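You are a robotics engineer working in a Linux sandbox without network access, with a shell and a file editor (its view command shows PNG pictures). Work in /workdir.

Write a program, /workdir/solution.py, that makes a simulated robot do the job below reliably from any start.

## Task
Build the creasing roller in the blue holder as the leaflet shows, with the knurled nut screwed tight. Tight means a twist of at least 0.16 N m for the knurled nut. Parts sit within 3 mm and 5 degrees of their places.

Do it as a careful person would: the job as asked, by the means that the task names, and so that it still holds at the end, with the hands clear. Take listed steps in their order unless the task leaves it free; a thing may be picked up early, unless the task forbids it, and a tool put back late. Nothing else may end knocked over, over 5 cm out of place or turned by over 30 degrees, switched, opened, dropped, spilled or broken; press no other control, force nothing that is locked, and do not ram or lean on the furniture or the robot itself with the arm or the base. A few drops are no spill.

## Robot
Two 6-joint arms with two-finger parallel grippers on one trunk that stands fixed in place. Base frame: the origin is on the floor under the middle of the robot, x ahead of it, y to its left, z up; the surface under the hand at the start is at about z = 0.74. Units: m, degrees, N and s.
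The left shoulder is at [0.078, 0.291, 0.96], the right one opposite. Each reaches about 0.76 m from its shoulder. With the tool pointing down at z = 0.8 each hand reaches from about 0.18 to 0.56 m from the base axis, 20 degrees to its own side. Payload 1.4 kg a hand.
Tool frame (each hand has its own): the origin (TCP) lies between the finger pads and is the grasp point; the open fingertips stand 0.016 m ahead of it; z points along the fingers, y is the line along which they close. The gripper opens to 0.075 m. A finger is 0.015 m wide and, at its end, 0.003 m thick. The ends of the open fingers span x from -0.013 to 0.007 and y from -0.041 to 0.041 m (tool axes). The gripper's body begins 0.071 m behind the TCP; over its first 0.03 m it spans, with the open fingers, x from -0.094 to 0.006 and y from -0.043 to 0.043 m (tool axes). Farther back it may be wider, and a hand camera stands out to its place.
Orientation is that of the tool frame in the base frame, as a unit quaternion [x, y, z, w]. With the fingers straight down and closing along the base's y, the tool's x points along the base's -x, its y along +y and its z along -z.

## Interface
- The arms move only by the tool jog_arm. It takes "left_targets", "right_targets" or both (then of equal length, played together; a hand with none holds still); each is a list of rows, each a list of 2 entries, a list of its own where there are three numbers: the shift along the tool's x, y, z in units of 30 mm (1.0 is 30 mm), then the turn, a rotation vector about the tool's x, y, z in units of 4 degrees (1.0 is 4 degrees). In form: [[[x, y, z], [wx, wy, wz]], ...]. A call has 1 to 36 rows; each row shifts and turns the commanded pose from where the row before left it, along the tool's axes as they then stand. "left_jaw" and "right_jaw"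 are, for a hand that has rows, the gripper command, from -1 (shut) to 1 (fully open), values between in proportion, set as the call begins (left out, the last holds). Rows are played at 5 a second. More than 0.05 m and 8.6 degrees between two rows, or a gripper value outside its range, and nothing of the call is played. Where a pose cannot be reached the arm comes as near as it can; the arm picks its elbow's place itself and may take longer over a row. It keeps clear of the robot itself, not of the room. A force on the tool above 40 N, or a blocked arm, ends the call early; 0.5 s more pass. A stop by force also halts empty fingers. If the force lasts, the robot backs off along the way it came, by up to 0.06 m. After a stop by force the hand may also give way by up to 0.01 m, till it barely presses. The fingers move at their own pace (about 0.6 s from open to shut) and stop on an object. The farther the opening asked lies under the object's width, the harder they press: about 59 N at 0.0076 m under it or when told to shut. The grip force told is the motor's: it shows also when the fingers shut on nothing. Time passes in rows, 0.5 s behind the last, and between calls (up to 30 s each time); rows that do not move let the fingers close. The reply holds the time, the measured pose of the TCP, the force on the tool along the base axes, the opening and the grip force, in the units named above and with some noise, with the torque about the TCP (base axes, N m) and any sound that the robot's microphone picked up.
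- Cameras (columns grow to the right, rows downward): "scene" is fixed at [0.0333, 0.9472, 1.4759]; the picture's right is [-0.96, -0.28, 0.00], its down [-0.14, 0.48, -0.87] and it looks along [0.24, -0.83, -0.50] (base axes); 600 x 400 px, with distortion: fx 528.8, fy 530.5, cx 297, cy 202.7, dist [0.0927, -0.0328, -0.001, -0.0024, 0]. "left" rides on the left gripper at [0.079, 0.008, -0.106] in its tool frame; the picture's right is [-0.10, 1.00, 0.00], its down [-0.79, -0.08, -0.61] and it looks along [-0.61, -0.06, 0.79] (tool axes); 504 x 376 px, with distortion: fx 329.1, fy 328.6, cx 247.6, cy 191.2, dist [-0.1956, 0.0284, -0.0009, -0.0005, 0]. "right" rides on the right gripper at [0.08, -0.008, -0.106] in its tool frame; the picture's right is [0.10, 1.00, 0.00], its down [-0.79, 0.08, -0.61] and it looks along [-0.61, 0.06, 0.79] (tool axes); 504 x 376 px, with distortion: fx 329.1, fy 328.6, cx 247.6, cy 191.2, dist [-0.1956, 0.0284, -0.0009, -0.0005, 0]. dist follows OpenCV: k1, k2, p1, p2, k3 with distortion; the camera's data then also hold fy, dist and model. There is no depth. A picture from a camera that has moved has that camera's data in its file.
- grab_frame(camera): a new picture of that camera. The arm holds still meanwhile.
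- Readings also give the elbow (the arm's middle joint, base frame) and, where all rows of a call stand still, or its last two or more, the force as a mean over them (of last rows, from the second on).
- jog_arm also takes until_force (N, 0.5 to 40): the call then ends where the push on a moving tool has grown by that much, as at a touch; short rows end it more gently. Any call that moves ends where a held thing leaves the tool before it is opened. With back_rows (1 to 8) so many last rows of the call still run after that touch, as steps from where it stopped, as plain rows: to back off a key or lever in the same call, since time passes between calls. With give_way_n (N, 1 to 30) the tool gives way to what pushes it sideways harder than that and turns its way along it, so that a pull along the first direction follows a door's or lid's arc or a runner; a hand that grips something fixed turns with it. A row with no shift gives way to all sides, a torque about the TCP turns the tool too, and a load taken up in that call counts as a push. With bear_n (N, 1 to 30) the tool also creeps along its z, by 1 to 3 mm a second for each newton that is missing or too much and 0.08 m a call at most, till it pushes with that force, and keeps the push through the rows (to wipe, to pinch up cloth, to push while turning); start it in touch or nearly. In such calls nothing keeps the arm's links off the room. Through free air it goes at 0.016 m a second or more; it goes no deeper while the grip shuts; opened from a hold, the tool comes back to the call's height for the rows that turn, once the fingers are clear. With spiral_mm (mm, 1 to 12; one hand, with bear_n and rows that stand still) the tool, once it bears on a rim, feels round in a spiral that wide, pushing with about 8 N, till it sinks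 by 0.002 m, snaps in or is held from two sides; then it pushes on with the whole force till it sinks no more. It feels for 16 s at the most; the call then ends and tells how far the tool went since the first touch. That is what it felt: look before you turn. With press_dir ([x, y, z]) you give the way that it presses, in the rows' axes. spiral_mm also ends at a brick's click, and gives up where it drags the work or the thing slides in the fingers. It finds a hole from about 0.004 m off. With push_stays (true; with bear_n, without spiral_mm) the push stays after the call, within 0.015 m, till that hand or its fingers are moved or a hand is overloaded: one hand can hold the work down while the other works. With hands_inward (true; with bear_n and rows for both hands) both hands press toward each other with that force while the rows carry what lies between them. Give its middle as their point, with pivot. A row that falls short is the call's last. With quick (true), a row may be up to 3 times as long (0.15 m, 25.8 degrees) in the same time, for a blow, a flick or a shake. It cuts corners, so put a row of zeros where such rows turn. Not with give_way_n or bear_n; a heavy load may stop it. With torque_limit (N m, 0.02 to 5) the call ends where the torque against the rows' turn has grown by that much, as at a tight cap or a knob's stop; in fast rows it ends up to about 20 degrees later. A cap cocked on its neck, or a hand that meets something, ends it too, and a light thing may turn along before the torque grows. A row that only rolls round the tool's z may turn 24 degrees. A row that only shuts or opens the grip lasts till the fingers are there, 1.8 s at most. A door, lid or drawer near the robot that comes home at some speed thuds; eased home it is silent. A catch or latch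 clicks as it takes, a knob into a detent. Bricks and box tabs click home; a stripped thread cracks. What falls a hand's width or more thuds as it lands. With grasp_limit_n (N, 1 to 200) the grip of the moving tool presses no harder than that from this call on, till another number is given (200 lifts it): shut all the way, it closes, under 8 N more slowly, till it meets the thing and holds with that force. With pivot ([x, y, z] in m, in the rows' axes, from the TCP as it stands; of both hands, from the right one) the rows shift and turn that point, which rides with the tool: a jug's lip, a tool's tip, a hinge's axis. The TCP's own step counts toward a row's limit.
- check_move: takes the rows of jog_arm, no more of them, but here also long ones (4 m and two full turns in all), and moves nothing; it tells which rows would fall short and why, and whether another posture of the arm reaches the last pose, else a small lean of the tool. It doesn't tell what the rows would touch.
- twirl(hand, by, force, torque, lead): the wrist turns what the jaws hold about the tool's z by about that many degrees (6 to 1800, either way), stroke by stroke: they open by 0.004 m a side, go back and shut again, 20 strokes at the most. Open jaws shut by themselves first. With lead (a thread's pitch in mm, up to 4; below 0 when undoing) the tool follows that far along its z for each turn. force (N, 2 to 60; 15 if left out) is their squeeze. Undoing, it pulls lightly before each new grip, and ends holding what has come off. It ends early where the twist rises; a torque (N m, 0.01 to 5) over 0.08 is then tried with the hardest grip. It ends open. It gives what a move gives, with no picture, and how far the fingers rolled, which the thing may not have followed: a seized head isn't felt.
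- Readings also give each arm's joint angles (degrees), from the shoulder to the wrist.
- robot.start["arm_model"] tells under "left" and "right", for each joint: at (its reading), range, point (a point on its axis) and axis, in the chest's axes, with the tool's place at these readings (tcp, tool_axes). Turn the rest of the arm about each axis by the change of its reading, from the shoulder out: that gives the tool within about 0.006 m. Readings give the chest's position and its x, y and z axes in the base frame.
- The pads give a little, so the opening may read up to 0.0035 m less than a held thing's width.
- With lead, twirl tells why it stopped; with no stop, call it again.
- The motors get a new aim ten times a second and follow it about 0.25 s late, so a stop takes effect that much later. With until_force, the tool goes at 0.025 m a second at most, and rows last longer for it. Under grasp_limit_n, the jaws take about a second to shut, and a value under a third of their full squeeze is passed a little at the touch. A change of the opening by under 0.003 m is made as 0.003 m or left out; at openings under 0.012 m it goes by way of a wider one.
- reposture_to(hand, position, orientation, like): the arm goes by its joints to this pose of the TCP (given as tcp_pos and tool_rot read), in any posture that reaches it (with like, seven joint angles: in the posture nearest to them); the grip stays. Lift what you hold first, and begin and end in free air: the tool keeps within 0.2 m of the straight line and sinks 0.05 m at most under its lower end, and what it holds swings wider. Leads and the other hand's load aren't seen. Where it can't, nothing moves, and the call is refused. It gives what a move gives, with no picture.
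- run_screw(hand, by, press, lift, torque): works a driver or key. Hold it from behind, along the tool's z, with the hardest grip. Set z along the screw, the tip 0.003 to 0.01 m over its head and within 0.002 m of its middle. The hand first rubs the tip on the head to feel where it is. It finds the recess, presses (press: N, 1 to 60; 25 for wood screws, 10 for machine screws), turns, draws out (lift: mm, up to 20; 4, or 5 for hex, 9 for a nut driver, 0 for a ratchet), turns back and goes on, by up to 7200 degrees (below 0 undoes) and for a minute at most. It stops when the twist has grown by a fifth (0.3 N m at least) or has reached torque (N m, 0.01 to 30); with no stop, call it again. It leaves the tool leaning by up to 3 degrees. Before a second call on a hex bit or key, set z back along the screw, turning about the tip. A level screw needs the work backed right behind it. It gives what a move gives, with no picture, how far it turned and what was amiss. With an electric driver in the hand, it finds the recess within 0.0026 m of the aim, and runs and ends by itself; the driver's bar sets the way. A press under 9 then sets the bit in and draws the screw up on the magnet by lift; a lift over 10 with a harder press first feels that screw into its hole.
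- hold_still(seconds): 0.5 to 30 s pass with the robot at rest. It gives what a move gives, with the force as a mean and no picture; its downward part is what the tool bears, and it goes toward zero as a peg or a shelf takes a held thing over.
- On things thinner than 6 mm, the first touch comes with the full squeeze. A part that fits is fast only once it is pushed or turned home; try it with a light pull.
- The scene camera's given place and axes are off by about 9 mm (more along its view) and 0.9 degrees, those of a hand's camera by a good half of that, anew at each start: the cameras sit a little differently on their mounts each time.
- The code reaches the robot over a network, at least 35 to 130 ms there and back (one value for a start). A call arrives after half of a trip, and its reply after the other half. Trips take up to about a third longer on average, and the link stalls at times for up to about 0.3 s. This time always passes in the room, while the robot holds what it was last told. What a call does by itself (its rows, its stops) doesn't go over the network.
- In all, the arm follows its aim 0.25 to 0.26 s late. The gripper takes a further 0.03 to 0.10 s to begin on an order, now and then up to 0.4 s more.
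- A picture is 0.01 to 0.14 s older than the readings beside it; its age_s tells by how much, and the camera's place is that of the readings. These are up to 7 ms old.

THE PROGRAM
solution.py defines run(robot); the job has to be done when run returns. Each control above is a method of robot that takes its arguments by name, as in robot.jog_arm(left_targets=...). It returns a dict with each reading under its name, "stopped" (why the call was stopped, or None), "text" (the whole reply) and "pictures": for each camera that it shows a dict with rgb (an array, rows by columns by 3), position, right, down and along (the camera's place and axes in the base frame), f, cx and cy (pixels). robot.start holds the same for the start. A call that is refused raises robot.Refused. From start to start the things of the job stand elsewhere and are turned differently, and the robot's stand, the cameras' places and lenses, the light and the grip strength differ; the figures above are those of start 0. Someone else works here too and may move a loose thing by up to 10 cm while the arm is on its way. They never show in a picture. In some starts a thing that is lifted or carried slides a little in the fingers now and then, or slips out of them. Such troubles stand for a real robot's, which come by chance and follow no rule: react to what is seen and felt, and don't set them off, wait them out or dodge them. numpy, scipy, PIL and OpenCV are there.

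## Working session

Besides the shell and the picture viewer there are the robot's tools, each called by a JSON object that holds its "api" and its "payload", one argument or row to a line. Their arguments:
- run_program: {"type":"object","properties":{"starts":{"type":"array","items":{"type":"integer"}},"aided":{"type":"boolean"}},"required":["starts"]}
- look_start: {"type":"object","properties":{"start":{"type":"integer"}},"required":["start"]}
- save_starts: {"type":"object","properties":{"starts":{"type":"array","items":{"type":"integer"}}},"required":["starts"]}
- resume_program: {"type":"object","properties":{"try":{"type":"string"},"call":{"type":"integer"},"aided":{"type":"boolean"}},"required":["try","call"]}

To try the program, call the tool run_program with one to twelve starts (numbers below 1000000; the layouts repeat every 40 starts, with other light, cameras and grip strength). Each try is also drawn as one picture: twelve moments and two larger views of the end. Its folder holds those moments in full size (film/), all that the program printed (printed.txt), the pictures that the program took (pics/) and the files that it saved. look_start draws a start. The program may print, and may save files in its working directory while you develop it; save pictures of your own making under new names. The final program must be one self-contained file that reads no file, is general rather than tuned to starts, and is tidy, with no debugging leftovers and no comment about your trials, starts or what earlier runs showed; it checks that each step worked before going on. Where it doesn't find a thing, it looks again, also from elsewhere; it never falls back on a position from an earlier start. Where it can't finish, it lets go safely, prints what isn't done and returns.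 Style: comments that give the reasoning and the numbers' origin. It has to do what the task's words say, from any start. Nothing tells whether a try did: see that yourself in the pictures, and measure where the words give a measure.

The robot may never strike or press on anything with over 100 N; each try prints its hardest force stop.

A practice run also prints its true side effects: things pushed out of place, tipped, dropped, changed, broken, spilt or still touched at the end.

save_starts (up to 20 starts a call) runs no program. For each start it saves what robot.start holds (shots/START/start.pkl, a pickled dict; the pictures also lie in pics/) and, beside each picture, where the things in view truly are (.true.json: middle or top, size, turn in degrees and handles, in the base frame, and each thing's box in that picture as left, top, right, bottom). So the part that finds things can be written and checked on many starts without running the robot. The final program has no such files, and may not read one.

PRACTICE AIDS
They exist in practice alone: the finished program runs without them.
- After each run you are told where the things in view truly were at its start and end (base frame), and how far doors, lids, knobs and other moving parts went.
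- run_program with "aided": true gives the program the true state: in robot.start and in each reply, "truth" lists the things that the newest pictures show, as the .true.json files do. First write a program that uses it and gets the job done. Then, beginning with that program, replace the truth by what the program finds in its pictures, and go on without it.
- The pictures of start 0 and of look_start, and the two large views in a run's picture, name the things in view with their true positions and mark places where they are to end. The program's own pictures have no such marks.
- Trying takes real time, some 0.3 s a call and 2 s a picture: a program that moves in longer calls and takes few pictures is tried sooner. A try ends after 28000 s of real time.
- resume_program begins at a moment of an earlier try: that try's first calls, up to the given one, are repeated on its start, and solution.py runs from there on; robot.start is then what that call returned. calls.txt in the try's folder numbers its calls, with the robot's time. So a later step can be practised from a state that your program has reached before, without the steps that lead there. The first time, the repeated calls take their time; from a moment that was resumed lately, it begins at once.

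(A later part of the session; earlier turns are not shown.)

```bash
cd /workdir; cat src/c_map.py src/d_motion.py
```

```text
# ----------------------------------------------------------------------------------------
# The map: where things lie and what the arms' errors are, fitted together to all pictures.
# ----------------------------------------------------------------------------------------
class Mark:
    """A thing at one place. When it is moved, it gets a new mark."""

    def __init__(self, kind, index):
        self.kind, self.slot = kind, slice(index, index + 3)
        self.seen = 0
        self.gone = False


# slack is the part of the joints' errors that is new in each picture.
View = namedtuple("View", "name angles levers slack camera sightings")


class Map:
    SLACK = np.radians(0.03)    # what the arm's model leaves unexplained, per joint
    FINGERTIPS = np.array([(0.006, side * (WIDE / 2 + 0.0015), 0.016) for side in (-1, 1)])

    def __init__(self, start):
        self.arms = arms = {name: Kinematics(start, name) for name in ("left", "right")}
        self.slots = {name: slice(i * Kinematics.COUNT, (i + 1) * Kinematics.COUNT)
                      for i, name in enumerate(arms)}
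        self.spread = np.tile(Kinematics.SPREAD, len(arms))
        self.prior = np.concatenate([arm.usual for arm in arms.values()])
        self.values = self.prior.copy()
        self.links = {name: arm.flawed(arm.usual) for name, arm in arms.items()}
        self.views, self.marks = [], []
        self.tips = {name: ([], []) for name in arms}
        self.lens = {name: Camera(start["pictures"][name]) for name in arms}

    def errors(self, name):
        return self.values[self.slots[name]]

    def place(self, mark):
        return self.values[mark.slot]

    def seat(self, name):
        """The camera's true pose in the tool frame."""
        return self.arms[name].seat @ nudge(self.errors(name)[Kinematics.SEAT])

    def aim(self, view):
        """Sets the view's camera to its true pose; returns how the errors move it."""
        view.camera.pose, slope = self.arms[view.name].camera(self.errors(view.name), view)
        return slope

    def misfit(self, view):
        """The view's misfits (px), and their slopes by the values and by its slack."""
        motion, pairs = self.aim(view), view.sightings
        counts = [len(s.points) for _, s in pairs]
        points = np.vstack([apply(placed(self.place(m)), s.points) for m, s in pairs])
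        pixels = np.vstack([s.pixels for _, s in pairs])
        normals = np.vstack([s.normals for _, s in pairs])
        misfit = ((pixels - view.camera.project(points)) * normals).sum(1)
        by_point = np.einsum("ni,nij->nj", normals, view.camera.slope(points))
        by_arm = np.hstack([-by_point,
                            np.cross(by_point, points - view.camera.pose[:3, 3])]) @ motion
        slope = np.zeros((len(misfit), len(self.values)))
        slope[:, self.slots[view.name]] = by_arm
        for (mark, _), end, count in zip(pairs, np.cumsum(counts), counts):
            rows = slice(end - count, end)
            spoke = points[rows, :2] - self.place(mark)[:2]
            x, y = by_point[rows, :2].T
            slope[rows, mark.slot] = np.stack([x, y, y * spoke[:, 0] - x * spoke[:, 1]], 1)
        return misfit, slope, by_arm[:, 5:36:6]

    def note_fingertips(self, name, photo):
        self.lens[name].pose = self.arms[name].seat
        for found, pixel in zip(self.tips[name], self.lens[name].project(self.FINGERTIPS)):
            tip = find_fingertip(photo, pixel)
            if tip is not None:
                found.append(tip)

    def tip_misfit(self, name):
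        """The open fingertips in the picture tie the camera to the hand that carries it."""
        camera, points = self.lens[name], self.FINGERTIPS
        camera.pose = self.seat(name)
        misfit = np.array([np.median(found, 0) for found in self.tips[name]]) - camera.project(points)
        by_point = camera.slope(points)
        by_turn = np.cross(by_point, (points - camera.pose[:3, 3])[:, None])
        slope = np.zeros((4, len(self.values)))
        slope[:, self.slots[name]][:, Kinematics.SEAT] = np.concatenate(
            [-by_point @ camera.pose[:3, :3], by_turn @ camera.pose[:3, :3]], 2).reshape(4, 6)
        return misfit.ravel(), slope

    def refine(self, tolerance):
        """One Gauss-Newton step, with each view's slack eliminated.

        Misfits of more than about three times the tolerance (px) count for little.
        """
        normal = np.diag(self.spread ** -2)
        pull = (self.prior - self.values) / self.spread ** 2
        for name, tips in self.tips.items():
            if all(tips):
                misfit, slope = self.tip_misfit(name)
                normal += slope.T @ slope / 0.3 ** 2
                pull += slope.T @ misfit / 0.3 ** 2
        follow = []
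        for view in filter(lambda v: v.sightings, self.views):
            misfit, slope, by_slack = self.misfit(view)
            sigma = np.concatenate([s.sigma for _, s in view.sightings])
            weights = 1 / sigma ** 2 / (1 + (misfit / 3) ** 2 / (sigma ** 2 + tolerance ** 2)) ** 2
            own = np.linalg.inv(by_slack.T * weights @ by_slack + np.eye(6) / self.SLACK ** 2)
            shared = by_slack.T * weights @ slope
            own_pull = by_slack.T * weights @ misfit - view.slack / self.SLACK ** 2
            normal += slope.T * weights @ slope - shared.T @ own @ shared
            pull += slope.T * weights @ misfit - shared.T @ own @ own_pull
            follow.append((view, own @ own_pull, own @ shared))
        step = np.linalg.solve(normal, pull)
        self.values += step
        self.links = {name: arm.flawed(self.errors(name)) for name, arm in self.arms.items()}
        for view, alone, shared in follow:
            view.slack[:] += alone - shared @ step

    def mark(self, kind, place):
        """A new mark at (x, y, yaw)."""
        self.marks.append(Mark(kind, len(self.values)))
        self.values, self.prior = np.append(self.values, place), np.append(self.prior, place)
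        self.spread = np.append(self.spread, (0.1, 0.1, 1.0))
        return self.marks[-1]

    def confirm(self, mark):
        """Things cannot overlap, so what else was marked where this one lies is gone."""
        for other in self.marks:
            if (other is not mark and other.kind is not HOLDER
                    and np.linalg.norm((self.place(other) - self.place(mark))[:2]) < 0.024):
                other.gone = True
        return mark

    def renew(self, mark, shift=(0, 0)):
        """A new mark for a thing that may have shifted, so that earlier pictures don't hold it."""
        return self.confirm(self.mark(mark.kind, self.place(mark) + (*shift, 0)))

    def pair(self, view, sighting, reach):
        """Books a sighting on the nearest mark of its kind within reach, or on a new one."""
        place = view.camera.at_height(sighting.middle, TABLE + sighting.kind.height)[:2]
        near = [(np.linalg.norm(self.place(m)[:2] - place), m) for m in self.marks
                if m.kind is sighting.kind and not m.gone]
        distance, mark = min(near, key=lambda both: both[0], default=(np.inf, None))
        if distance >= reach:
            mark = self.mark(sighting.kind, (*place, sighting.yaw))
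        # A square looks the same every quarter turn.
        quarters = round((sighting.yaw - self.place(mark)[2]) / (np.pi / 2))
        view.sightings.append(
            (mark, sighting._replace(points=apply(spun(90 * quarters), sighting.points))))
        mark.seen += 1

    def note_bare(self, view, photo):
        """Marks at which the picture shows bare mat are gone."""
        for mark in self.marks:
            kind = mark.kind
            if kind is HOLDER or any(mark is seen for seen, _ in view.sightings):
                continue
            radius = 0.7 * kind.half if kind is BLOCK else (kind.face + kind.bore) / 2
            top = np.append(self.place(mark)[:2], TABLE + kind.height) + circle(radius)
            if photo.shows(top).all() and has_tint(photo.tones_at(top), "mat").mean() > 0.6:
                mark.gone = True

    def calibrate(self, shots, search):
        """The first fit, from (photo, view) pairs taken while the errors were unknown."""
        # The same thing may show centimetres apart at first, so only its kind tells which it
        # is; the two creasing wheels have to wait for the second round.
        self.views = [view for _, view in shots]
        for reach, tolerances in ((np.inf, (30, 30, 10, 3, 3, 1, 1)), (0.012, (3, 3, 1, 1)),
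                                  (0.003, (1, 0, 0))):
            count = len(self.arms) * Kinematics.COUNT
            self.values, self.prior, self.spread = (
                numbers[:count] for numbers in (self.values, self.prior, self.spread))
            self.marks = []
            for photo, view in shots:
                view.sightings.clear()
                self.aim(view)
                for sighting in search(photo):
                    if reach < 1 or sighting.kind is not CREASING_WHEEL:
                        self.pair(view, sighting, reach)
                if reach < 0.01:
                    self.note_bare(view, photo)
            for tolerance in tolerances:
                self.refine(tolerance)
        for view in self.views:
            self.aim(view)
        # Where pictures disagree on what lies at a place, the most of them are believed.
        for mark in sorted(self.marks, key=lambda m: -m.seen):
            if not mark.gone:
                self.confirm(mark)

    def strays(self, view):
        """The view's (mark, sighting) pairs that are more than a pixel off."""
        if not view.sightings:
            return []
        ends = np.cumsum([len(sighting.points) for _, sighting in view.sightings])
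        return [pair for pair, misfit in zip(view.sightings, np.split(self.misfit(view)[0], ends))
                if np.sqrt(np.mean(misfit ** 2)) > 1.0]

    def add(self, view, photo, sightings):
        """Takes in a later picture."""
        self.views.append(view)
        for sighting in sightings:
            self.pair(view, sighting, 0.015)
        for tolerance in (2, 0.5, 0):
            self.refine(tolerance)
        # What won't fit its mark has been moved a little, unless it is the fixed holder.
        for stray in self.strays(view):
            note("  stray", stray[0].kind.name)
            view.sightings[:] = [pair for pair in view.sightings if pair is not stray]
            if stray[0].kind is not HOLDER:
                self.pair(view, stray[1]._replace(yaw=self.place(stray[0])[2]), 0)
        for mark, _ in view.sightings:
            self.confirm(mark)
        self.aim(view)
        self.note_bare(view, photo)


# ----------------------------------------------------------------------------------------
# Moving a hand to true poses.
# ----------------------------------------------------------------------------------------
STILL = [[0, 0, 0], [0, 0, 0]]
GAIN = 0.7      # each move scatters by about 0.4 mm, so a miss is not taken out in full


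def line(a, b, step=0.02, angle=6.0):
    """Poses along the straight way from a to b, both included."""
    six = gap(a, b)
    count = max(np.linalg.norm(six[:3]) / step, np.degrees(np.linalg.norm(six[3:])) / angle, 1)
    return [moved(a, six * t) for t in np.linspace(0, 1, int(np.ceil(count)) + 1)]


def hand_balls(opening):
    """Balls (x, y, z, radius) in the tool frame that cover fingers, gripper and camera."""
    fingers = []
    for side in (-1, 1):
        end, base = finger_corners(opening, side).reshape(2, 2, 2, 3)
        for up, across in product(np.linspace(0, 1, 8), np.linspace(0, 1, 8)):
            level = end + up * (base - end)
            fingers.extend(level[0] + across * (level[1] - level[0]))
    rail = [(x, y, -0.078, 0.007) for x, y in product(np.linspace(-0.087, 0, 7),
                                                      np.linspace(-0.04, 0.04, 7))]
    stalk = [(x, 0, -0.128, 0.014) for x in (0.0, 0.02, 0.04, 0.06)]
    return np.vstack([np.c_[fingers, np.zeros(len(fingers))], rail, stalk,
                      [(0.083, 0, -0.122, 0.028), (-0.044, 0, -0.115, 0.036)]])


def carried(frame, balls):
    return np.c_[apply(frame, balls[:, :3]), balls[:, 3]]


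def balls_round(kind):
    return np.c_[np.vstack([circle(kind.radius), circle(kind.radius, kind.height)]), np.zeros(48)]


class Held:
    """A thing in the fingers: the tool's pose in its frame, and the opening that it gives."""

    def __init__(self, kind, grip, width):
        self.kind, self.grip, self.width = kind, grip, width

    def measure(self, photo, tool, standing):
        """Brings the grip up to date with a picture; says whether the thing shows as it should."""
        frame, pad = tool @ inverse(self.grip), apply(self.grip, PAD)
        # Where it was just gripped, its size in the picture tells how deep it sits.
        fit = find_top(photo, self.kind, frame, 0.001 if standing else 1e-5)
        if not standing and np.linalg.norm(fit.values[:2]) > 0.0003:
            # A picture hardly tells a slide down from one toward the camera, but weight makes
            # a thing slide down, by some millimetres, and swing by some degrees on the pads.
            fit = fit_top(photo, self.kind, frame, (0.0006, 0.0006, 0.003, 0.06), fit.values, pad)
        self.last = fit.values * (1e3, 1e3, 1e3, 57.3, 1e3), fit.support  # DEV
        if fit.support < 0.5:
            return False
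        self.grip = inverse(slid(fit.values, pad)) @ self.grip
        return True


class Hand:
    """One arm. All poses here are true ones, on the map; the readings stay inside."""

    def __init__(self, robot, name, chart):
        self.robot, self.name, self.chart, self.arm = robot, name, chart, chart.arms[name]
        self.side = 1 if name == "left" else -1
        self.angles, self.play, self.slack = self.arm.zero, np.zeros(6), np.zeros(6)
        self.held = None
        self.misreads = []          # the tool by each picture, seen from the tool as read
        self.read(robot.start)

    def read(self, reply):
        self.reply = reply
        self.opening = reply[self.name + "_opening"]
        *vector, scalar = unit(np.array(reply[self.name + "_tool_rot"]))
        rotation = turn(2 * np.arctan2(np.linalg.norm(vector), scalar) * unit(np.array(vector)))
        # The joint angles are rounded to 0.1 degrees, nearly 1 mm; the tool's place is finer.
        rounded = np.radians(reply[self.name + "_joint angles"])[self.arm.joints]
        self.reading = pose(reply[self.name + "_tcp_pos"], rotation)
        misread = np.median(self.misreads or [np.zeros(3)], 0)
        angles = self.arm.solve(self.reading @ pose(misread), rounded)[0]
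        # A motor that turns back first crosses its joint's play.
        width = abs(Kinematics.USUAL[Kinematics.PLAY]) + np.radians(0.02)
        self.play = np.clip(self.play + (angles - self.angles) / width, -1, 1)
        self.angles = angles
        return reply

    def true_angles(self, angles):
        return angles + self.arm.levers(angles, self.play) @ self.chart.errors(self.name) + self.slack

    def frames(self, angles):
        """Where the joints and the tool truly are when these angles are read."""
        return self.arm.chain(self.true_angles(angles), self.chart.links[self.name])

    def tool(self, angles):
        return self.frames(angles)[6]

    @property
    def pose(self):
        return self.tool(self.angles)

    @property
    def load(self):
        """Balls in the tool frame round what the fingers hold."""
        if self.held is None:
            return np.zeros((0, 4))
        return carried(inverse(self.held.grip), balls_round(self.held.kind))

    def reach(self, target, guess, caution=1.0):
        """Joint angles for a true pose, or None if they come near a joint's end."""
        angles, reached = self.arm.solve(target, guess, self.tool)
        if not reached:
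            return None
        both = np.array([angles, self.true_angles(angles)])
        # The straighter the elbow, the farther it is off its reading and the less it follows it.
        read, true = both[:, 2] - Kinematics.STRAIGHT
        steady = min(read, true) > np.radians(6 + 8 * caution) and (
            abs(true - read) < (0.9 - 0.35 * caution) * np.tan(min(read, 1.5)))
        room = caution * np.radians([6, 6, 6, 4, 6, 4])
        inside = np.all((both > self.arm.low + room) & (both < self.arm.high - room))
        return angles if steady and inside else None

    def reach_toward(self, target, guess, caution, most):
        """The same, with the pose drawn in toward the shoulder as reach needs, by most at most."""
        inward = np.append(unit(self.arm.shoulder[:2] - target[:2, 3]), 0)
        for pull in np.arange(0, most + 0.01, 0.02):
            angles = self.reach(pose(pull * inward) @ target, guess, caution)
            if angles is not None:
                return angles
        return None

    def bearing(self, place):
        """Direction of a place from the shoulder, in degrees."""
        return np.degrees(np.arctan2(*(np.asarray(place)[:2] - self.arm.shoulder[:2])[::-1]))

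    def balls(self, angles, shape):
        """Balls round the hand, its wrist and its forearm at these joint angles."""
        frames = self.frames(angles)
        elbow, wrist, knuckle, roll = frames[2:6, :3, 3]
        limb = [(elbow + wrist) / 2, wrist, knuckle, 1.6 * knuckle - 0.6 * roll, roll]
        return np.vstack([carried(frames[6], shape), np.c_[limb, np.full(5, 0.045)]])

    def jog(self, rows, **options):
        """Plays rows, 36 to a call; says whether they all ran."""
        for first in range(0, len(rows), 36):
            reply = self.read(self.robot.jog_arm(
                **{self.name + "_targets": rows[first:first + 36]}, **options))
            if reply["stopped"]:
                note("  stopped:", reply["stopped"])
            if self.held and (self.opening < self.held.width - 0.005
                              or "left the tool" in (reply["stopped"] or "")):
                kind, self.held = self.held.kind, None
                raise Slipped(self, kind)
            if reply["stopped"] or "out of reach" in reply["text"]:
                return False
        return True

    def jog_through(self, stops, **options):
        """Runs through joint angles; the first is where the command now stands."""
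        way = stops[:1]
        for a, b in zip(stops, stops[1:]):
            way += list(np.linspace(a, b, int(abs(b - a).max() / np.radians(8)) + 2)[1:])
        tools = [self.arm.chain(angles)[6] for angles in way]
        steps = [inverse(a) @ b for a, b in zip(tools, tools[1:])]
        rows = [[(s[:3, 3] / 0.03).tolist(), (np.degrees(turn_vector(s[:3, :3])) / 4).tolist()]
                for s in steps]
        # After a brisk move the arm needs a moment more to come to rest.
        rests = min(1 + int(abs(way[-1] - way[-2]).max() / np.radians(1.5)), 3)
        return self.jog(rows + [STILL] * rests, **options)

    def follow(self, poses, **options):
        """Runs through true poses; the first is where the command now stands."""
        way = [self.angles]
        for target in poses:
            way.append(self.arm.solve(target, way[-1], self.tool)[0])
        return self.jog_through(way[1:], **options)

    def slide(self, target, step=0.02, **options):
        return self.follow(line(self.pose, target, step), **options)

    def settle(self, target, across=0.0005, along=0.001, tries=6):
        """Creeps up on a pose. The joints stick, so each try adds what is still missing."""
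        for _ in range(tries):
            miss = gap(self.pose, target)
            if (np.hypot(*miss[:2]) < across and abs(miss[2]) < along
                    and np.linalg.norm(miss[3:]) < np.radians(0.6)):
                return
            if not self.slide(moved(self.pose, GAIN * miss)):
                return

    def sink(self, target, step=0.004, push=0.009):
        """Goes down to a pose in short calls; returns how far above it the hand came to rest.

        In free air the hand trails its command by up to 5 mm. Where it trails by more than
        push, it bears on something, with about 1 N for each further millimetre.
        """
        lag = 0.0
        while True:
            before = self.pose
            miss = gap(before, target)
            if miss[2] > -0.0007:
                return -miss[2]
            if lag > push:
                self.slide(raised(before, lag - 0.004))
                return -miss[2]
            shift = GAIN * miss
            shift[2] = max(miss[2] - 0.0005, -step)
            if not self.slide(moved(before, shift), max(step / 3, 0.002)):
                return -gap(self.pose, target)[2]
            lag += gap(before, self.pose)[2] - shift[2]

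    def feel(self, width):
        """Bears down on a rim and spirals till what it holds sinks into the hole."""
        self.jog([STILL] * 3, bear_n=6, spiral_mm=1000 * width, press_dir=(-self.pose[2, :3]).tolist())

    def jaws(self, opening):
        self.held = None
        self.jog([STILL], **{self.name + "_jaw": float(np.clip(2 * opening / WIDE - 1, -1, 1))})

    def photo(self):
        """A new picture, and its view for the map."""
        photo = Photo(self.robot.grab_frame(camera=self.name)["pictures"][self.name])
        tool = photo.camera.pose @ inverse(self.arm.seat)
        self.misreads.append(apply(inverse(self.reading), tool[:3, 3]))
        self.angles = self.arm.solve(tool, self.angles)[0]
        view = View(self.name, self.angles, self.arm.levers(self.angles, self.play),
                    self.slack.copy(), photo.camera, [])
        self.chart.aim(view)
        return photo, view

    def past_fingers(self, photo):
        """The picture without the fingers and the gripper's body."""
        body = np.array(list(product((0.006, -0.09), (-0.07, 0.07), (-0.064, -0.1))))
        for part in (finger_corners(self.opening, -1), finger_corners(self.opening, 1), body):
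            photo = photo.without(apply(self.tool_in(photo), part))
        return photo

    def tool_in(self, photo):
        return photo.camera.pose @ inverse(self.chart.seat(self.name))


# An upright obstacle: a rectangle about a frame's origin, widened by a radius, up to top.
Post = namedtuple("Post", "frame half radius top")
# The robot's own shelf, and the wall on its right.
FIXTURES = [Post(pose(), (0.165, 0.44), 0.0, 0.855), Post(pose((0, -1, 0)), (2, 0.46), 0.0, 2.0)]
LEAFLET_TOP, LEAFLET_LEAN = 1.01, np.radians(28)


def bare_mat(photos):
    """Points on the table, 5 mm apart, and how much bare mat lies round each (m)."""
    mat = False
    for photo in photos:
        points, tones, seen = photo.plan(TABLE, (0.15, -0.6), (0.9, 0.6), 0.005)
        mat = mat | ndimage.binary_opening(has_tint(tones, "mat") & seen, np.ones((2, 2)))
    return points, 0.005 * ndimage.distance_transform_edt(mat)


def leaflet_front(points, bare):
    """(y, x) along the foot of the leaflets: where a wide stretch without mat begins."""
    covered = ndimage.binary_opening(bare == 0, np.ones((14, 16)))      # larger than any part
    covered[points[..., 0] < 0.529], covered[-1] = False, True
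    front = points[np.argmax(covered, 0), 0, 0] - 0.005
    return points[0, :, 1], ndimage.minimum_filter1d(front, 5)


def clearance(balls, posts, front):
    """How near these balls come to anything that stands on the table."""
    x, y, z, radius = balls.T
    edge = np.interp(y, *front)
    nearest = np.maximum((edge - x) * np.cos(LEAFLET_LEAN) + (z - TABLE) * np.sin(LEAFLET_LEAN),
                         z - LEAFLET_TOP)
    for post in posts:
        outside = abs(apply(inverse(post.frame), balls[:, :3])[:, :2]) - post.half
        beside = (np.linalg.norm(np.maximum(outside, 0), axis=1) + np.minimum(outside.max(1), 0)
                  - post.radius)
        above = z - post.top
        nearest = np.minimum(nearest, np.where((beside > 0) & (above > 0), np.hypot(beside, above),
                                               np.maximum(beside, above)))
    return (nearest - radius).min()
```

```bash
cd /workdir; cat src/e_job.py
```

```text
# ----------------------------------------------------------------------------------------
# The bench: looking it over, getting about on it, choosing grips.
# ----------------------------------------------------------------------------------------
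# The left hand's views (x, y, yaw, tilt); the right hand's are their mirror images. Together
# they show all of the mat within reach about three times, from varied postures.
SURVEY = ((0.28, 0.18, -15, 0), (0.44, 0.18, -15, 10), (0.40, 0.12, -75, 10),
          (0.40, 0.36, -90, -10), (0.32, 0.12, 45, 0), (0.40, 0.0, 75, -20),
          (0.44, 0.24, 90, -20))
SURVEY_LEVEL = 0.97             # the fingertips pass 5 cm over the spindle
PARKING = (0.25, 0.38, 1.0)
HANDY = (0.31, 0.0)             # both hands reach here with ease
HOLDER_TOP = TABLE + 0.034
BLOCK_LEVEL, SOCKET_LEVEL = TABLE + BLOCK.height - FOOT, HOLDER_TOP - FOOT      # of the foot's end
TIP_LEVEL = SOCKET_LEVEL + TIP
SPINDLE_GRIP = TIP - 0.058      # on the smooth shaft, with the tip clear of the gripper's body
NUT_OPENING = 0.043


def holding(tilt, height):
    """The tool's pose in the frame of an upright thing that it holds at this height."""
    return pose(height * UP - leaning(tilt) @ PAD, leaning(tilt))


def holding_ring(kind, tilt, spare=0.0025):
    """The same for a ring, with the fingers' lowest corner at least spare over its bottom."""
    slant = np.radians(abs(tilt))
    return holding(tilt, max(spare + 0.005 * np.cos(slant) + 0.006 * np.sin(slant),
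                             kind.height / 2))


# pick and place are the yaws (degrees) of the thing's frame where it is taken and put.
Plan = namedtuple("Plan", "cost hand tilt grip opening pick place")


class Bench:
    def __init__(self, robot):
        self.chart = Map(robot.start)
        self.hands = [Hand(robot, name, self.chart) for name in self.chart.arms]
        self.mat = None
        self.front = ((0.0,), (0.53,))      # till the leaflets are seen, they may be that near
        self.holder = None
        self.in_block = True
        self.built = []                     # (radius, top) of what stands in the holder

    # -- Looking ---------------------------------------------------------------------------

    def marks(self, kind):
        """Where things of a kind were seen and not missed since, the best known first."""
        return sorted((m for m in self.chart.marks if m.kind is kind and not m.gone),
                      key=lambda m: -m.seen)

    def frame(self, mark, z=TABLE):
        return raised(placed(self.chart.place(mark)), z)

    def axis(self, z):
        """The point of the mounted spindle at a level."""
        return self.frame(self.holder, z)[:3, 3]

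    def shoot(self, hand):
        photo, view = hand.photo()
        if hand.opening > WIDE - 0.0004:
            self.chart.note_fingertips(hand.name, photo)
        return photo, view

    def search(self, photo):
        boxes = []
        # Under the roller, too little of the holder shows to go by.
        for kind in (BLOCK,) if self.built else (HOLDER, BLOCK):
            known = self.marks(kind)[:1] if self.holder else []
            box = known and trace_box(photo, kind, self.chart.place(known[0]), known=True)
            if not box and not (known and kind is HOLDER):
                box = find_box(photo, kind)
            boxes += [box] if box else []
        return boxes + find_rings(photo)

    def look(self, hand):
        """Takes a picture and brings the map and the hand's own pose up to date with it."""
        photo, view = self.shoot(hand)
        rest, bottom = hand.past_fingers(photo), HOLDER_TOP
        if hand.held:
            rest = rest.without(carried(hand.tool_in(photo), hand.load)[:, :3], 15)
        for radius, top in self.built:
            rest = rest.without(apply(self.frame(self.holder, 0),
                                      np.vstack([circle(radius, bottom), circle(radius, top)])))
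            bottom = top
        self.chart.add(view, rest, self.search(rest))
        hand.slack = view.slack
        return photo

    def lookouts(self, swing=0):
        return [(hand, spun(hand.side * yaw + swing, (x, hand.side * y, SURVEY_LEVEL))
                 @ pose(rotation=leaning(tilt)))
                for hand in self.hands for x, y, yaw, tilt in SURVEY]

    def survey(self):
        shots = []
        for swing in (0, 15):
            for hand, target in self.lookouts(swing):
                if hand.reach(target, hand.arm.zero) is not None:
                    self.travel(hand, target)
                    photo, view = self.shoot(hand)
                    shots.append((hand.past_fingers(photo), view))
            self.chart.calibrate(shots, self.search)
            if self.marks(HOLDER):
                break
        else:
            raise Trouble("the holder is nowhere to be seen")
        self.holder = self.marks(HOLDER)[0]
        self.mat = bare_mat([photo for photo, _ in shots])
        self.front = leaflet_front(*self.mat)

    def find(self, kind, near):
        """A mark for a thing. If it has none, the views that show near best come first."""
        def offside(lookout):
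            eye = lookout[1] @ lookout[0].arm.seat
            return -unit(np.append(near[:2], TABLE) - eye[:3, 3]) @ eye[:3, 2]

        for hand, target in sorted(self.lookouts(), key=offside) + self.lookouts(-15):
            if self.marks(kind):
                break
            if hand.reach(target, hand.arm.zero) is not None:
                note("  hunting", kind.name, hand.name)
                hand.jaws(WIDE)
                self.travel(hand, target)
                self.look(hand)
        if not self.marks(kind):
            raise Trouble("the %s is nowhere to be seen" % kind.name)
        return self.marks(kind)[0]

    def sight(self, hand, mark):
        """Looks for a thing at its mark; returns the mark it has now, or None if it's away."""
        photo = self.look(hand)
        for other, _ in self.chart.views[-1].sightings:
            if (other.kind is mark.kind and
                    np.linalg.norm((self.chart.place(other) - self.chart.place(mark))[:2]) < 0.005):
                return other
        # Shade or a flat view may hide it from the search, but not from one who knows its circles.
        kind, level = (SPINDLE, BLOCK_LEVEL) if mark.kind is BLOCK else (mark.kind, TABLE)
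        fit = find_top(hand.past_fingers(photo), kind, pose(self.frame(mark, level)[:3, 3]))
        note("  second sight", mark.kind.name, mark.gone, fit.support, fit.values * 1e3)
        if not mark.gone and fit.support > 0.68:
            return self.chart.renew(mark, fit.values[:2])
        note("  not there", mark.kind.name, self.chart.place(mark))
        mark.gone = True
        return None

    # -- Getting about ---------------------------------------------------------------------

    def posts(self, but=None, spindle=True):
        posts = list(FIXTURES)
        for mark in self.chart.marks:
            if mark.gone or mark is but:
                continue
            frame, kind = self.frame(mark, 0), mark.kind
            if isinstance(kind, Ring):
                posts.append(Post(frame, (0, 0), kind.radius, TABLE + kind.height))
                continue
            posts.append(Post(frame, (kind.half, kind.half), 0, TABLE + kind.height))
            if kind is BLOCK and self.in_block:
                posts.append(Post(frame, (0, 0), SHAFT_RADIUS, BLOCK_LEVEL + TIP))
            if kind is HOLDER:
                # Its ears run along y, whichever quarter turn the mark has.
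                quarters = round(self.chart.place(mark)[2] / (np.pi / 2))
                posts.append(Post(frame @ spun(-90 * quarters), (0.012, 0.052), 0, TABLE + 0.012))
                posts += [Post(frame, (0, 0), radius, top) for radius, top in self.built if spindle]
        return posts

    def overhead(self, hand, angles):
        """A stop that has the hand and its load 3 cm over the spindle's tip, if there is one."""
        tool = hand.tool(angles)
        lowest = carried(tool, np.vstack([hand_balls(WIDE), hand.load]))[:, 2].min()
        found = hand.reach_toward(raised(tool, max(0.935 - lowest, 0)), angles, 1.0, 0.28)
        return [] if found is None else [found]

    def route(self, hand, goal):
        """The way through joint angles to a goal: straight if that is clear, else over the top."""
        shape, posts = np.vstack([hand_balls(hand.opening), hand.load]), self.posts()
        start = hand.angles
        rise, sink = (self.overhead(hand, angles) for angles in (start, goal))

        def room(angles):
            balls = hand.balls(angles, shape)
            return min(clearance(balls, posts, self.front), balls[:, 2].min() - TABLE)

        enough = min(0.018, 0.8 * room(start), 0.8 * room(goal))
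        options = []
        for stops in ([], sink, rise, rise + sink):
            stops, way = [start, *stops, goal], [start]
            for a, b in zip(stops, stops[1:]):
                # Even steps of at most 3 cm and 6 degrees of the tool.
                tools = [hand.arm.chain(a + t * (b - a))[6] for t in np.linspace(0, 1, 7)]
                count = 6 * max(max(np.linalg.norm(g[:3]) / 0.03, np.linalg.norm(g[3:]) / 0.105)
                                for g in map(gap, tools, tools[1:]))
                way += list(np.linspace(a, b, int(count) + 2)[1:])
            options.append((min(room(q) for a, b in zip(way, way[1:])
                                for q in ((a + b) / 2, b)), way))
            if options[-1][0] >= enough:
                break
        least, way = max(options, key=lambda option: option[0])
        if least < min(enough, 0.004) - 0.001:
            raise Trouble("no clear way for the %s hand" % hand.name)
        return way

    def travel(self, hand, target):
        for other in self.hands:
            if other is not hand:
                self.park(other)
        self.drive(hand, target)

    def drive(self, hand, target):
        goal = hand.reach_toward(target, hand.arm.zero, 0.4, 0.06)
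        if goal is None:
            raise Trouble("a place is out of the %s hand's reach" % hand.name)
        hand.slack = np.zeros(6)
        for _ in range(3):
            if hand.jog_through(self.route(hand, goal)):
                return
            hand.slide(raised(hand.pose, 0.02))
        raise Trouble("the %s arm was stopped on its way" % hand.name)

    def park(self, hand):
        target = pose(np.multiply(PARKING, (1, hand.side, 1)), leaning(0))
        if np.linalg.norm(gap(hand.pose, target)[:3]) > 0.04:
            self.drive(hand, target)

    # -- Choosing a grip -------------------------------------------------------------------

    def stance(self, hand, frame, grip, lifts, opening, posts):
        """The cost of working at these heights over a frame with this grip; None if it can't."""
        angles, shape, room = hand.arm.zero, hand_balls(opening), 1.0
        for lift in lifts:
            angles = hand.reach(raised(frame, lift) @ grip, angles)
            if angles is None:
                return None
            room = min(room, clearance(hand.balls(angles, shape), posts, self.front))
        if room < 0.003:
            return None
        # A bent elbow and a wrist near its middle place the hand best.
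        elbow = min(angles[2], hand.true_angles(angles)[2])
        return (max(0.015 - room, 0) / 0.004 + (angles[5] / 1.2) ** 2
                + max(np.radians(50) - elbow, 0) / 0.2)

    def plan_spindle(self, block):
        source, socket = self.frame(block, BLOCK_LEVEL), self.frame(self.holder, SOCKET_LEVEL)
        plans = []
        for hand, tilt in product(self.hands, (15, 25, 35, 45, 55)):
            grip = holding(tilt, SPINDLE_GRIP)
            # The foot fits the socket every quarter turn.
            for yaw in range(0, 90, 15):
                both = []
                for frame, but in ((source, block), (socket, None)):
                    ahead = hand.bearing(frame[:3, 3]) - np.degrees(turn_vector(frame[:3, :3])[2])
                    first = yaw + 90 * np.floor((ahead - yaw) / 90)
                    options = [(self.stance(hand, frame @ spun(a), grip, (0.045, 0), 0.05,
                                            self.posts(but)), a) for a in (first, first + 90)]
                    both += sorted((cost, a) for cost, a in options if cost is not None)[:1]
                if len(both) == 2:
                    plans.append(Plan(both[0][0] + both[1][0] + tilt / 15, hand, tilt, grip, 0.05,
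                                      both[0][1], both[1][1]))
        return min(plans, key=lambda plan: plan.cost, default=None)

    def best_stance(self, hand, place, grip, lifts, opening, posts):
        """(cost, yaw) of the best way to turn the hand about a round thing, or None."""
        best = None
        for offset in (0, 15, -15, 30, -30, 45, -45, 60, -60, 75, -75, 90, -90, 105, -105):
            if best and best[0] < (np.radians(abs(offset)) / 1.2) ** 2:
                break
            yaw = hand.bearing(place) + offset
            cost = self.stance(hand, spun(yaw, place), grip, lifts, opening, posts)
            if cost is not None and (best is None or cost < best[0]):
                best = (cost, yaw)
        return best

    def plan_ring(self, mark, goal, lifts, tilts):
        """The cheapest hand and tilt that take a ring from its mark to a goal, or None."""
        kind, best = mark.kind, None
        # Among close neighbours the fingers open less far.
        for opening in (2 * kind.radius + 0.02, 2 * kind.radius + 0.009):
            for tilt, hand in product(tilts, self.hands):
                grip, cost = holding_ring(kind, tilt), abs(tilt - 10) / 10
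                if best and best.cost < cost:
                    continue
                place = self.best_stance(hand, goal, grip, lifts, opening, self.posts(mark, False))
                pick = place and self.best_stance(hand, self.frame(mark)[:3, 3], grip, (0.05, 0),
                                                  opening, self.posts(mark))
                if pick and (best is None or cost + pick[0] + place[0] < best.cost):
                    best = Plan(cost + pick[0] + place[0], hand, tilt, grip, opening, pick[1], place[1])
            if best:
                break
        return best

    def plan_strokes(self):
        """The hand and grip that turn the nut farthest in one go, and the first and last yaw."""
        options, tip, posts = [], self.axis(TIP_LEVEL), self.posts(spindle=False)
        for hand, tilt in product(self.hands, range(10, 45, 5)):
            grip, ends = holding_ring(NUT, tilt, 0.0045), []
            for way in (1, -1):
                yaws = hand.bearing(tip) + way * np.arange(0, 91, 6)
                fits = [self.stance(hand, spun(yaw, tip), grip, (-NUT_ENTRY,), NUT_OPENING, posts)
                        is not None for yaw in yaws]
                ends.append(yaws[max((fits + [False]).index(False) - 1, 0)])
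            options.append((ends[0] - ends[1] - 2 * tilt, hand, grip, *ends))
        return max(options, key=lambda option: (option[3] - option[4] >= 48, option[0]))[1:]

    def free_spot(self, near):
        """The place on the mat nearest to near that has room for a ring and the fingers."""
        points, bare = self.mat
        spots = points[bare > 0.035]
        posts = self.posts()
        for spot in spots[np.argsort(np.linalg.norm(spots[:, :2] - near[:2], axis=1))][::3]:
            if (clearance(np.array([[*spot, 0.0]]), posts, self.front) > 0.055
                    and np.linalg.norm(spot - self.axis(TABLE)) > 0.11):
                return spot
        raise Trouble("there is no room on the mat")
```

```bash
cd /workdir; cat src/f_steps.py src/z_dev.py; cat dev/main.py; cat dev/ed.py; cat dev/scan.sh; ls dev
```

```text
# ----------------------------------------------------------------------------------------
# The job itself.
# ----------------------------------------------------------------------------------------
BACK = pose((-0.05, 0, 0.03))   # the way by which open fingers leave the spindle
TRIES = 8
# A bore catches the tip from 1.4 mm (nut) or 2.5 mm off. If that fails twice, the aim is varied
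# in steps of that size, along the camera's view (x) and across it.
AIMS = np.array([(0, 0), (0, 0), (-1, 0), (0, 0), (0, 1), (0, -1), (1, 0), (-1, 1), (-1, -1)])
# A hand that leans by more than 30 degrees sees too little of the bore in its fingers to aim
# it. A ring that needs such a lean, or one toward the robot, is first put down elsewhere.
DIRECT_TILTS = (10, 15, 20, 0, 25, 30)
ALL_TILTS = (10, 0, 20, -10, 30, 35, -20, 40, 45, 50)


class Job(Bench):

    # -- Holding ---------------------------------------------------------------------------

    def measure_held(self, hand, standing=False):
        """Takes a picture and brings the grip up to date with it; returns the picture."""
        photo, held = self.look(hand), hand.held
        seen = held.measure(photo, hand.tool_in(photo), standing)
        note("  held", *held.last, "at", (hand.pose @ inverse(held.grip))[:3, 3] * 1e3, truth(self, held.kind.name))
        if not seen:
            raise Askew("the %s sits badly in the fingers" % held.kind.name)
        return photo

    def grasp(self, hand, kind, frame, width):
        """Shuts the fingers on a thing that stands at a frame; says whether they have it."""
        hand.jaws(0)
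        note("  grasp", hand.opening)
        # The pads give, so the opening reads about 1 mm less than the width.
        if abs(hand.opening + 0.001 - width) > 0.003:
            return False
        hand.held = Held(kind, inverse(frame) @ hand.pose, hand.opening)
        try:
            if kind is SPINDLE or frame[2, :3] @ hand.pose[:3, 2] < -np.cos(np.radians(33)):
                self.measure_held(hand, standing=True)
        except Askew:
            return False
        return True

    def set_down(self, hand, spot, yaw):
        """Stands what the hand holds on the mat."""
        held = hand.held
        self.travel(hand, spun(yaw, spot + 0.04 * UP) @ held.grip)
        hand.slide(spun(yaw, spot + 0.015 * UP) @ held.grip, 0.008)
        hand.sink(spun(yaw, spot - 0.01 * UP) @ held.grip, push=0.007)
        hand.jaws(held.width + 0.02)
        hand.slide(raised(hand.pose, 0.05), 0.01)
        self.look(hand)

    def empty_hands(self):
        for hand in self.hands:
            if hand.held:
                hand.slide(raised(hand.pose, 0.02), 0.005)
                spot = self.free_spot(HANDY)
                self.set_down(hand, spot, hand.bearing(spot))

    def sits(self, hand, kind, level):
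        """Whether a picture shows a part's top round the spindle, with its bottom at a level."""
        photo = hand.past_fingers(self.look(hand))
        middle = self.axis(level + kind.height)
        toward = unit((photo.camera.pose[:3, 3] - middle) * (1, 1, 0))
        face = np.vstack([circle(0.0085), circle(kind.radius - 0.004)])
        # The shaft hides a strip of the far half.
        face = face[(face @ toward > 0) | (abs(face @ np.cross(UP, toward)) > 0.008)]
        points = middle + face + np.vstack([np.zeros(3), circle(0.002, count=8)])[:, None]
        shown = photo.shows(points)
        tinted = has_tint(photo.tones_at(points), kind.tint) & shown
        shares = tinted.sum(1) / np.maximum(shown.sum(1), len(face) / 2)
        note("  sits", kind.name, round(shares.max(), 2), round(shown.mean(), 2), truth(self, kind.name))
        return shares.max() > 0.6

    def inspect(self, hand, kind, level):
        """The same from where the hand is and, in case of doubt, from other sides."""
        if self.sits(hand, kind, level):
            return True
        spot = self.axis(level + kind.height + 0.05)
        for offset in (0, 35, -35):
            target = spun(hand.bearing(spot) + offset, spot) @ pose((-0.07, 0, 0)) @ holding(25, 0)
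            if hand.reach(target, hand.arm.zero) is not None:
                self.travel(hand, target)
                if self.sits(hand, kind, level):
                    return True
        return False

    # -- The spindle -----------------------------------------------------------------------

    def take_spindle(self):
        """Draws the spindle out of its block; returns the plan."""
        near = self.axis(TABLE)
        for _ in range(TRIES):
            block = self.find(BLOCK, near)
            near, plan = self.chart.place(block), self.plan_spindle(block)
            if plan is None:
                # Something beyond the table may have looked like it.
                block.gone = True
                continue
            hand = plan.hand
            note("spindle", hand.name, round(plan.cost, 2), plan.tilt)

            def source():
                return self.frame(block, BLOCK_LEVEL) @ spun(plan.pick)

            hand.jaws(plan.opening)
            self.travel(hand, source() @ BACK @ plan.grip)
            block = self.sight(hand, block)
            if not block:
                continue
            hand.slide(raised(source(), 0.008) @ plan.grip, 0.01)
            block = self.sight(hand, block)
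            if block:
                hand.sink(source() @ plan.grip)
                hand.settle(source() @ plan.grip, 0.0007, 0.002)
                # The block is loose, and may shift a little in the grip and again in the lift.
                block = self.chart.renew(block)
                if self.grasp(hand, SPINDLE, source(), 2 * SHAFT_RADIUS) and self.draw(hand, block):
                    return plan
                hand.jaws(plan.opening)
            hand.slide(hand.pose @ inverse(plan.grip) @ BACK @ plan.grip)
        raise Trouble("the spindle could not be gripped")

    def draw(self, hand, block):
        """Lifts the gripped spindle clear of its block; says whether it has come along."""
        start = hand.pose
        self.chart.renew(block)
        try:
            if not hand.slide(raised(start, 0.045), 0.004):
                raise Askew("the spindle sticks in its block")
            self.measure_held(hand)
        except Askew:
            hand.sink(start)
            return False
        except Slipped:
            return False
        self.in_block = False
        return True

    def mount_spindle(self):
        plan = self.take_spindle()
        hand, held = plan.hand, plan.hand.held

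        def over(lift):
            return self.frame(self.holder, SOCKET_LEVEL + lift) @ spun(plan.place) @ held.grip

        self.travel(hand, over(FOOT + 0.028))
        for _ in range(TRIES):
            # A spindle cannot be stood on the mat, so if it shows badly, touch has to do.
            with suppress(Askew):
                self.measure_held(hand)
            hand.slide(over(FOOT + 0.012), 0.005)
            hand.sink(over(FOOT + 0.003))
            with suppress(Askew):
                self.measure_held(hand)
            hand.settle(over(FOOT + 0.003), 0.0004, 0.0025)
            note("  aimed", gap(over(0), hand.pose)[:3] * 1e3)
            rest = hand.sink(over(FOOT - 0.008), 0.003)
            if rest > 0.004:
                hand.feel(0.003)
                rest = -gap(hand.pose, over(FOOT - 0.008))[2]
                note("  felt", rest * 1e3)
            if rest < 0.004 and hand.sink(over(-0.001), 0.005) < 0.005:
                break
            hand.slide(raised(hand.pose, 0.02), 0.005)
        else:
            raise Trouble("the spindle's foot would not go into the socket")
        hand.jaws(plan.opening)
        hand.slide(over(0) @ inverse(held.grip) @ BACK @ held.grip, 0.01)
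        self.built = [(FLANGE_RADIUS, SOCKET_LEVEL + FLANGE), (SHAFT_RADIUS, TIP_LEVEL)]
        if not self.inspect(hand, SPINDLE, SOCKET_LEVEL):
            raise Trouble("the spindle does not stand in the holder")

    # -- The rings -------------------------------------------------------------------------

    def pick(self, mark, plan):
        """Takes a ring off the mat; says whether the hand has it."""
        hand, kind = plan.hand, mark.kind

        def source():
            return spun(plan.pick, self.frame(mark)[:3, 3])

        def clear():
            return mark and self.stance(hand, source(), plan.grip, (0,), plan.opening - 0.002,
                                        self.posts(mark)) is not None

        hand.jaws(plan.opening)
        self.travel(hand, raised(source(), 0.05) @ plan.grip)
        mark = self.sight(hand, mark)
        if not clear():
            return False
        hand.slide(raised(source(), kind.height / 2 + 0.012) @ plan.grip, 0.008)
        mark = self.sight(hand, mark)
        if clear():
            hand.sink(source() @ plan.grip, 0.008)
            hand.settle(source() @ plan.grip, 0.001, 0.002)
            mark.gone = True
            if not self.grasp(hand, kind, source(), 2 * kind.radius):
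                hand.jaws(plan.opening)
        hand.slide(raised(hand.pose, max(TABLE + 0.06 - hand.pose[2, 3], 0.001)), 0.01)
        return hand.held is not None

    def fetch(self, kind, near):
        """Gets a ring into a hand that can bring it over the spindle; returns the plan."""
        failed = []
        for _ in range(TRIES):
            mark = self.find(kind, near)
            near, spot = self.chart.place(mark), None
            # A lean of the hand that has failed twice is not tried again.
            direct, other = ([tilt for tilt in tilts if failed.count(tilt) < 2]
                             for tilts in (DIRECT_TILTS, ALL_TILTS))
            plan = self.plan_ring(mark, self.axis(TIP_LEVEL), (0.022, -0.05), direct)
            if plan is None:
                spot = self.free_spot(HANDY)
                plan = self.plan_ring(mark, spot, (0.04, 0), other)
            if plan is None:
                # Something beyond the table may have looked like it.
                mark.gone = True
                continue
            note(kind.name, plan.hand.name, round(plan.cost, 2), plan.tilt, spot)
            if not self.pick(mark, plan):
                failed.append(plan.tilt)
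            elif spot is None:
                return plan
            else:
                self.set_down(plan.hand, spot, plan.place)
                near = spot
        raise Trouble("the %s could not be gripped" % kind.name)

    def thread_on(self, plan, level):
        """Brings the held ring over the tip and down the spindle, as near to a level as it goes."""
        hand, held = plan.hand, plan.hand.held
        kind, tip = held.kind, self.axis(TIP_LEVEL)
        aside = kind.radius + 0.018

        def over(lift, x=0.0, y=0.0):
            return spun(plan.place, tip) @ pose((x, y, lift)) @ held.grip

        self.travel(hand, over(0.022, y=aside))
        for attempt, aim in enumerate(AIMS * (kind.bore - END_RADIUS)):
            if attempt % 3 == 0:
                # From beside it, one picture shows both the ring and the tip.
                for side in (aside, -aside):
                    hand.slide(over(0.022, y=side), 0.01)
                    photo = hand.past_fingers(self.measure_held(hand))
                    seen = find_tip(photo, self.axis(TIP_LEVEL), spun(hand.bearing(tip))[:3, 1])
                    note("  tip", seen is not None, seen is not None and (seen - self.axis(TIP_LEVEL)) * 1e3, self.axis(TIP_LEVEL) * 1e3, truth(self, "spindle"))
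                    if seen is not None:
                        tip = seen
                        break
                hand.slide(over(0.022), 0.01)
            hand.slide(over(0.013, *aim), 0.005)
            hand.sink(over(0.005, *aim))
            self.measure_held(hand)
            hand.settle(over(0.003, *aim), 0.0005, 0.0015)
            note("  aimed", gap(over(0), hand.pose)[:3] * 1e3)
            if hand.sink(over(-0.009, *aim), 0.003) < 0.004:
                break
            note("  on the tip")
            hand.slide(over(0.022), 0.005)
        else:
            raise Askew("the %s would not go over the tip" % kind.name)
        # The tip must stay 5 mm short of the gripper's body; the ring slides the rest.
        depth = min(TIP_LEVEL - level - 0.001,
                    apply(held.grip, PAD)[2] - 0.076 / held.grip[2, 2] - 0.011)
        rest = hand.sink(over(-min(depth, 0.03)), 0.005), hand.sink(over(-depth), 0.012)
        note("  down", np.array(rest) * 1e3, round(depth, 4))
        hand.jaws(2 * kind.radius + 0.016)
        hand.slide(hand.pose @ inverse(held.grip) @ BACK @ held.grip, 0.01)

    def stack(self, kind):
        level = TIP_LEVEL - NUT_ENTRY if kind is NUT else self.built[-2][1]
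        near = HANDY
        for _ in range(TRIES):
            try:
                self.empty_hands()
                plan = self.fetch(kind, near)
                self.thread_on(plan, level)
                if not self.inspect(plan.hand, kind, level):
                    raise Trouble("the %s has not gone down to its place" % kind.name)
                break
            except Askew as trouble:
                print("Trying again: %s." % trouble)
            except Slipped as slip:
                print("Trying again: %s." % slip)
                note(slip)
                hand, near = slip.hand, slip.hand.pose[:3, 3]
                hand.jaws(WIDE)
                hand.slide(raised(hand.pose, 0.03), 0.01)
                # It may have fallen right onto the spindle.
                if (np.linalg.norm((near - self.axis(TIP_LEVEL))[:2]) < 0.03
                        and self.inspect(hand, kind, level)):
                    break
        else:
            raise Trouble("%d tries were not enough" % TRIES)
        self.built.insert(-1, (kind.radius, level + kind.height))

    # -- The nut ---------------------------------------------------------------------------

    def screw_nut(self):
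        hand, grip, first, last = self.plan_strokes()
        note("strokes", hand.name, round(np.degrees(np.arcsin(grip[0, 2]))), first, last)
        seat, turned, snug = self.built[-3][1], 0.0, False

        def at(yaw, lift=0.0):
            level = max(TIP_LEVEL - NUT_ENTRY - PITCH * turned / 360, seat)
            return spun(yaw, self.axis(TIP_LEVEL) + (level + lift - TIP_LEVEL) * UP) @ grip

        def yaw_now():
            frame = hand.pose @ inverse(grip)
            return np.degrees(np.arctan2(frame[1, 0], frame[0, 0]))

        middle = (first + last) / 2
        hand.jaws(NUT_OPENING)
        self.travel(hand, at(middle, 0.03))
        self.look(hand)
        hand.slide(at(middle, 0.03), 0.01)
        hand.slide(at(middle, 0.008), 0.008)
        hand.sink(at(middle))
        # The nut has about six turns to go, and up to one more before its thread takes.
        while turned < 10 * 360:
            yaws = np.linspace(yaw_now(), first, int(abs(first - yaw_now()) / 7) + 2)
            hand.follow([hand.pose] + [at(yaw) for yaw in yaws[1:]])
            self.look(hand)
            hand.settle(at(first), 0.001, 0.0015, 3)
            hand.jaws(0)
            if abs(hand.opening - 2 * NUT.radius) > 0.003:
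                raise Trouble("the fingers missed the nut")
            if snug and self.tighten(hand, [at(yaw) for yaw in np.arange(first, last, -2)[:36]]):
                break
            if not snug:
                # Aiming 2 mm low presses the nut into its thread with about 2 N.
                snug = not hand.follow([at(first)] + [at(yaw, -0.002 - PITCH * (first - yaw) / 360)
                                                      for yaw in np.arange(first - 6, last - 1, -6)],
                                       torque_limit=0.2)
            else:
                snug = False
            note("  stroke", round(turned), round(yaw_now()), gap(at(yaw_now()), hand.pose)[:3] * 1e3,
                 hand.reply[hand.name + "_ft_torque"], snug, truth(self, NUT.name))
            turned += first - yaw_now()
            hand.jaws(NUT_OPENING)
        else:
            raise Trouble("the nut turns without getting tight")
        hand.jaws(NUT_OPENING)
        hand.slide(raised(hand.pose, 0.03), 0.01)
        if turned < 4.5 * 360 or not self.inspect(hand, NUT, seat):
            raise Trouble("the nut is stiff, but not down on the collar")

    def tighten(self, hand, poses):
        """Turns on in small steps; says whether the twist has passed 0.16 N m for sure."""
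        twists = []
        for step in zip(poses, poses[1:]):
            hand.follow(step)
            twists.append(hand.reply[hand.name + "_ft_torque"][2])
            if twists[-1] > 0.42:
                break
        note("  twists", twists)
        # The wrist's friction adds up to 0.1 N m to the reading.
        return len(twists) > 1 and np.mean(twists[-2:]) > 0.16 + 0.1

    def let_go(self):
        """Leaves nothing in the fingers, and both hands out of the way."""
        self.empty_hands()
        for hand in self.hands:
            hand.jaws(min(hand.opening + 0.012, WIDE))
            self.park(hand)


def run(robot):
    job = Job(robot)
    steps = [("look the bench over", job.survey),
             ("put the spindle into the holder", job.mount_spindle),
             *[("put the %s on" % kind.name, partial(job.stack, kind)) for kind in (*STACK, NUT)],
             ("screw the nut tight", job.screw_nut),
             ("take the hands away", job.let_go)]
    for number, (name, step) in enumerate(steps):
        try:
            step()
            mark_step(job, number)
        except (Trouble, robot.Refused) as trouble:
            print("Could not %s: %s." % (name, trouble))
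            print("Not done: %s." % "; ".join(name for name, _ in steps[number:]))
            try:
                job.let_go()
            except (Trouble, robot.Refused) as trouble:
                print("Could not take the hands away: %s." % trouble)
            return
    print("The creasing roller is built and its nut is tight.")


# DEV ONLY
NOTES = []
ROBOT = [None]


def note(*words):
    with open("notes.txt", "a") as f:
        print(len(getattr(ROBOT[0], "log", [0])) - 1, *words, file=f)


def truth(job, name):
    name = {"spindle": "steel spindle"}.get(name, name)
    return [(t["centre"], t["tilt"], t["yaw"]) for t in getattr(ROBOT[0], "truth", None) or [] if t["name"] == name]


def mark_step(job, number):
    import pickle
    robot = job.hands[0].robot
    for h in job.hands:
        h.robot = None
    pickle.dump(job, open("job_%d.pkl" % number, "wb"))
    for h in job.hands:
        h.robot = robot
    note("checkpoint", number, robot.log[-1][2].get("clock"))
import sys; sys.path.insert(0,'/workdir/dev')
import lib
from tap import *
def run(robot):
    robot=Tap(robot); lib.ROBOT[0]=robot
    try: lib.run(robot)
    finally: robot.save()
def sub(path, old, new, count=1):
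    path='/workdir/src/'+path
    s=open(path).read()
    assert s.count(old)>=1,(path,old)
    open(path,'w').write(s.replace(old,new,count))
def between(path, a, b, new):
    path='/workdir/src/'+path
    s=open(path).read(); i=s.index(a); j=s.index(b,i) if b else len(s)
    open(path,'w').write(s[:i]+new+s[j:])
#!/bin/bash
# scan.sh RUNPREFIX
cd /workdir/runs
for k in "on the tip" stray "not there" hunting slipped felt "tip False"; do grep -H "$k" $1*/notes.txt | sed 's/\/notes.txt//' | cut -c1-110; done
grep -H "stopped" $1*/notes.txt | grep -v "torque grew" | cut -c1-150
python - $1 <<'P'
import sys,re,glob
for f in sorted(glob.glob(sys.argv[1]+'*/notes.txt')):
    for l in open(f):
        m=re.match(r'(\d+)\s+held \[([^\]]*)\] ([0-9.]+)',l)
        if m:
            v=list(map(float,m.group(2).split()))
            if abs(v[2])>0.3 or float(m.group(3))<0.7: print(f[:-10],l[:190].rstrip())
        m=re.match(r'\d+\s+sits [a-z ]+([0-9.]+)',l)
        if m and float(m.group(1))<0.9: print(f[:-10],l[:100].rstrip())
        m=re.match(r'\d+\s+down \[([^\]]*)\]',l)
        if m and max(map(float,m.group(1).split()))>2: print(f[:-10],l[:100].rstrip())
        if re.match(r'\d+ [a-z ]+ (left|right) .*\[',l): print(f[:-10],l[:100].rstrip())
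P
005_start27.map
005_start27.obs
005_start5.map
005_start5.obs
005_start8.map
005_start8.obs
__pycache__
base.py
build.sh
cal_data.pkl
calib0.py
calib1.py
calib2.py
calib3.py
cams5.pkl
ed.py
exp_010.py
final.py
final_solution.py
fitmodel.py
heldlib.py
holder0.py
kin.py
lay.py
lay2.py
layouts.pkl
lib.py
main.py
mk_data.py
mk_data2.py
mont.py
moves.py
pale.pkl
pale2.pkl
pics.py
plot.py
refit.py
rig.py
scan.sh
sheet.py
show.py
t_at.py
t_diag.py
t_fl.py
t_fric.py
t_geom.py
t_heldset.py
t_map.py
t_map2.py
t_pale.py
t_pale2.py
t_plan.py
t_r2.py
t_rep.py
t_seat.py
t_steady.py
t_survey.py
t_tip.py
t_true.py
tap.py
tips0.py
vis0.py
```

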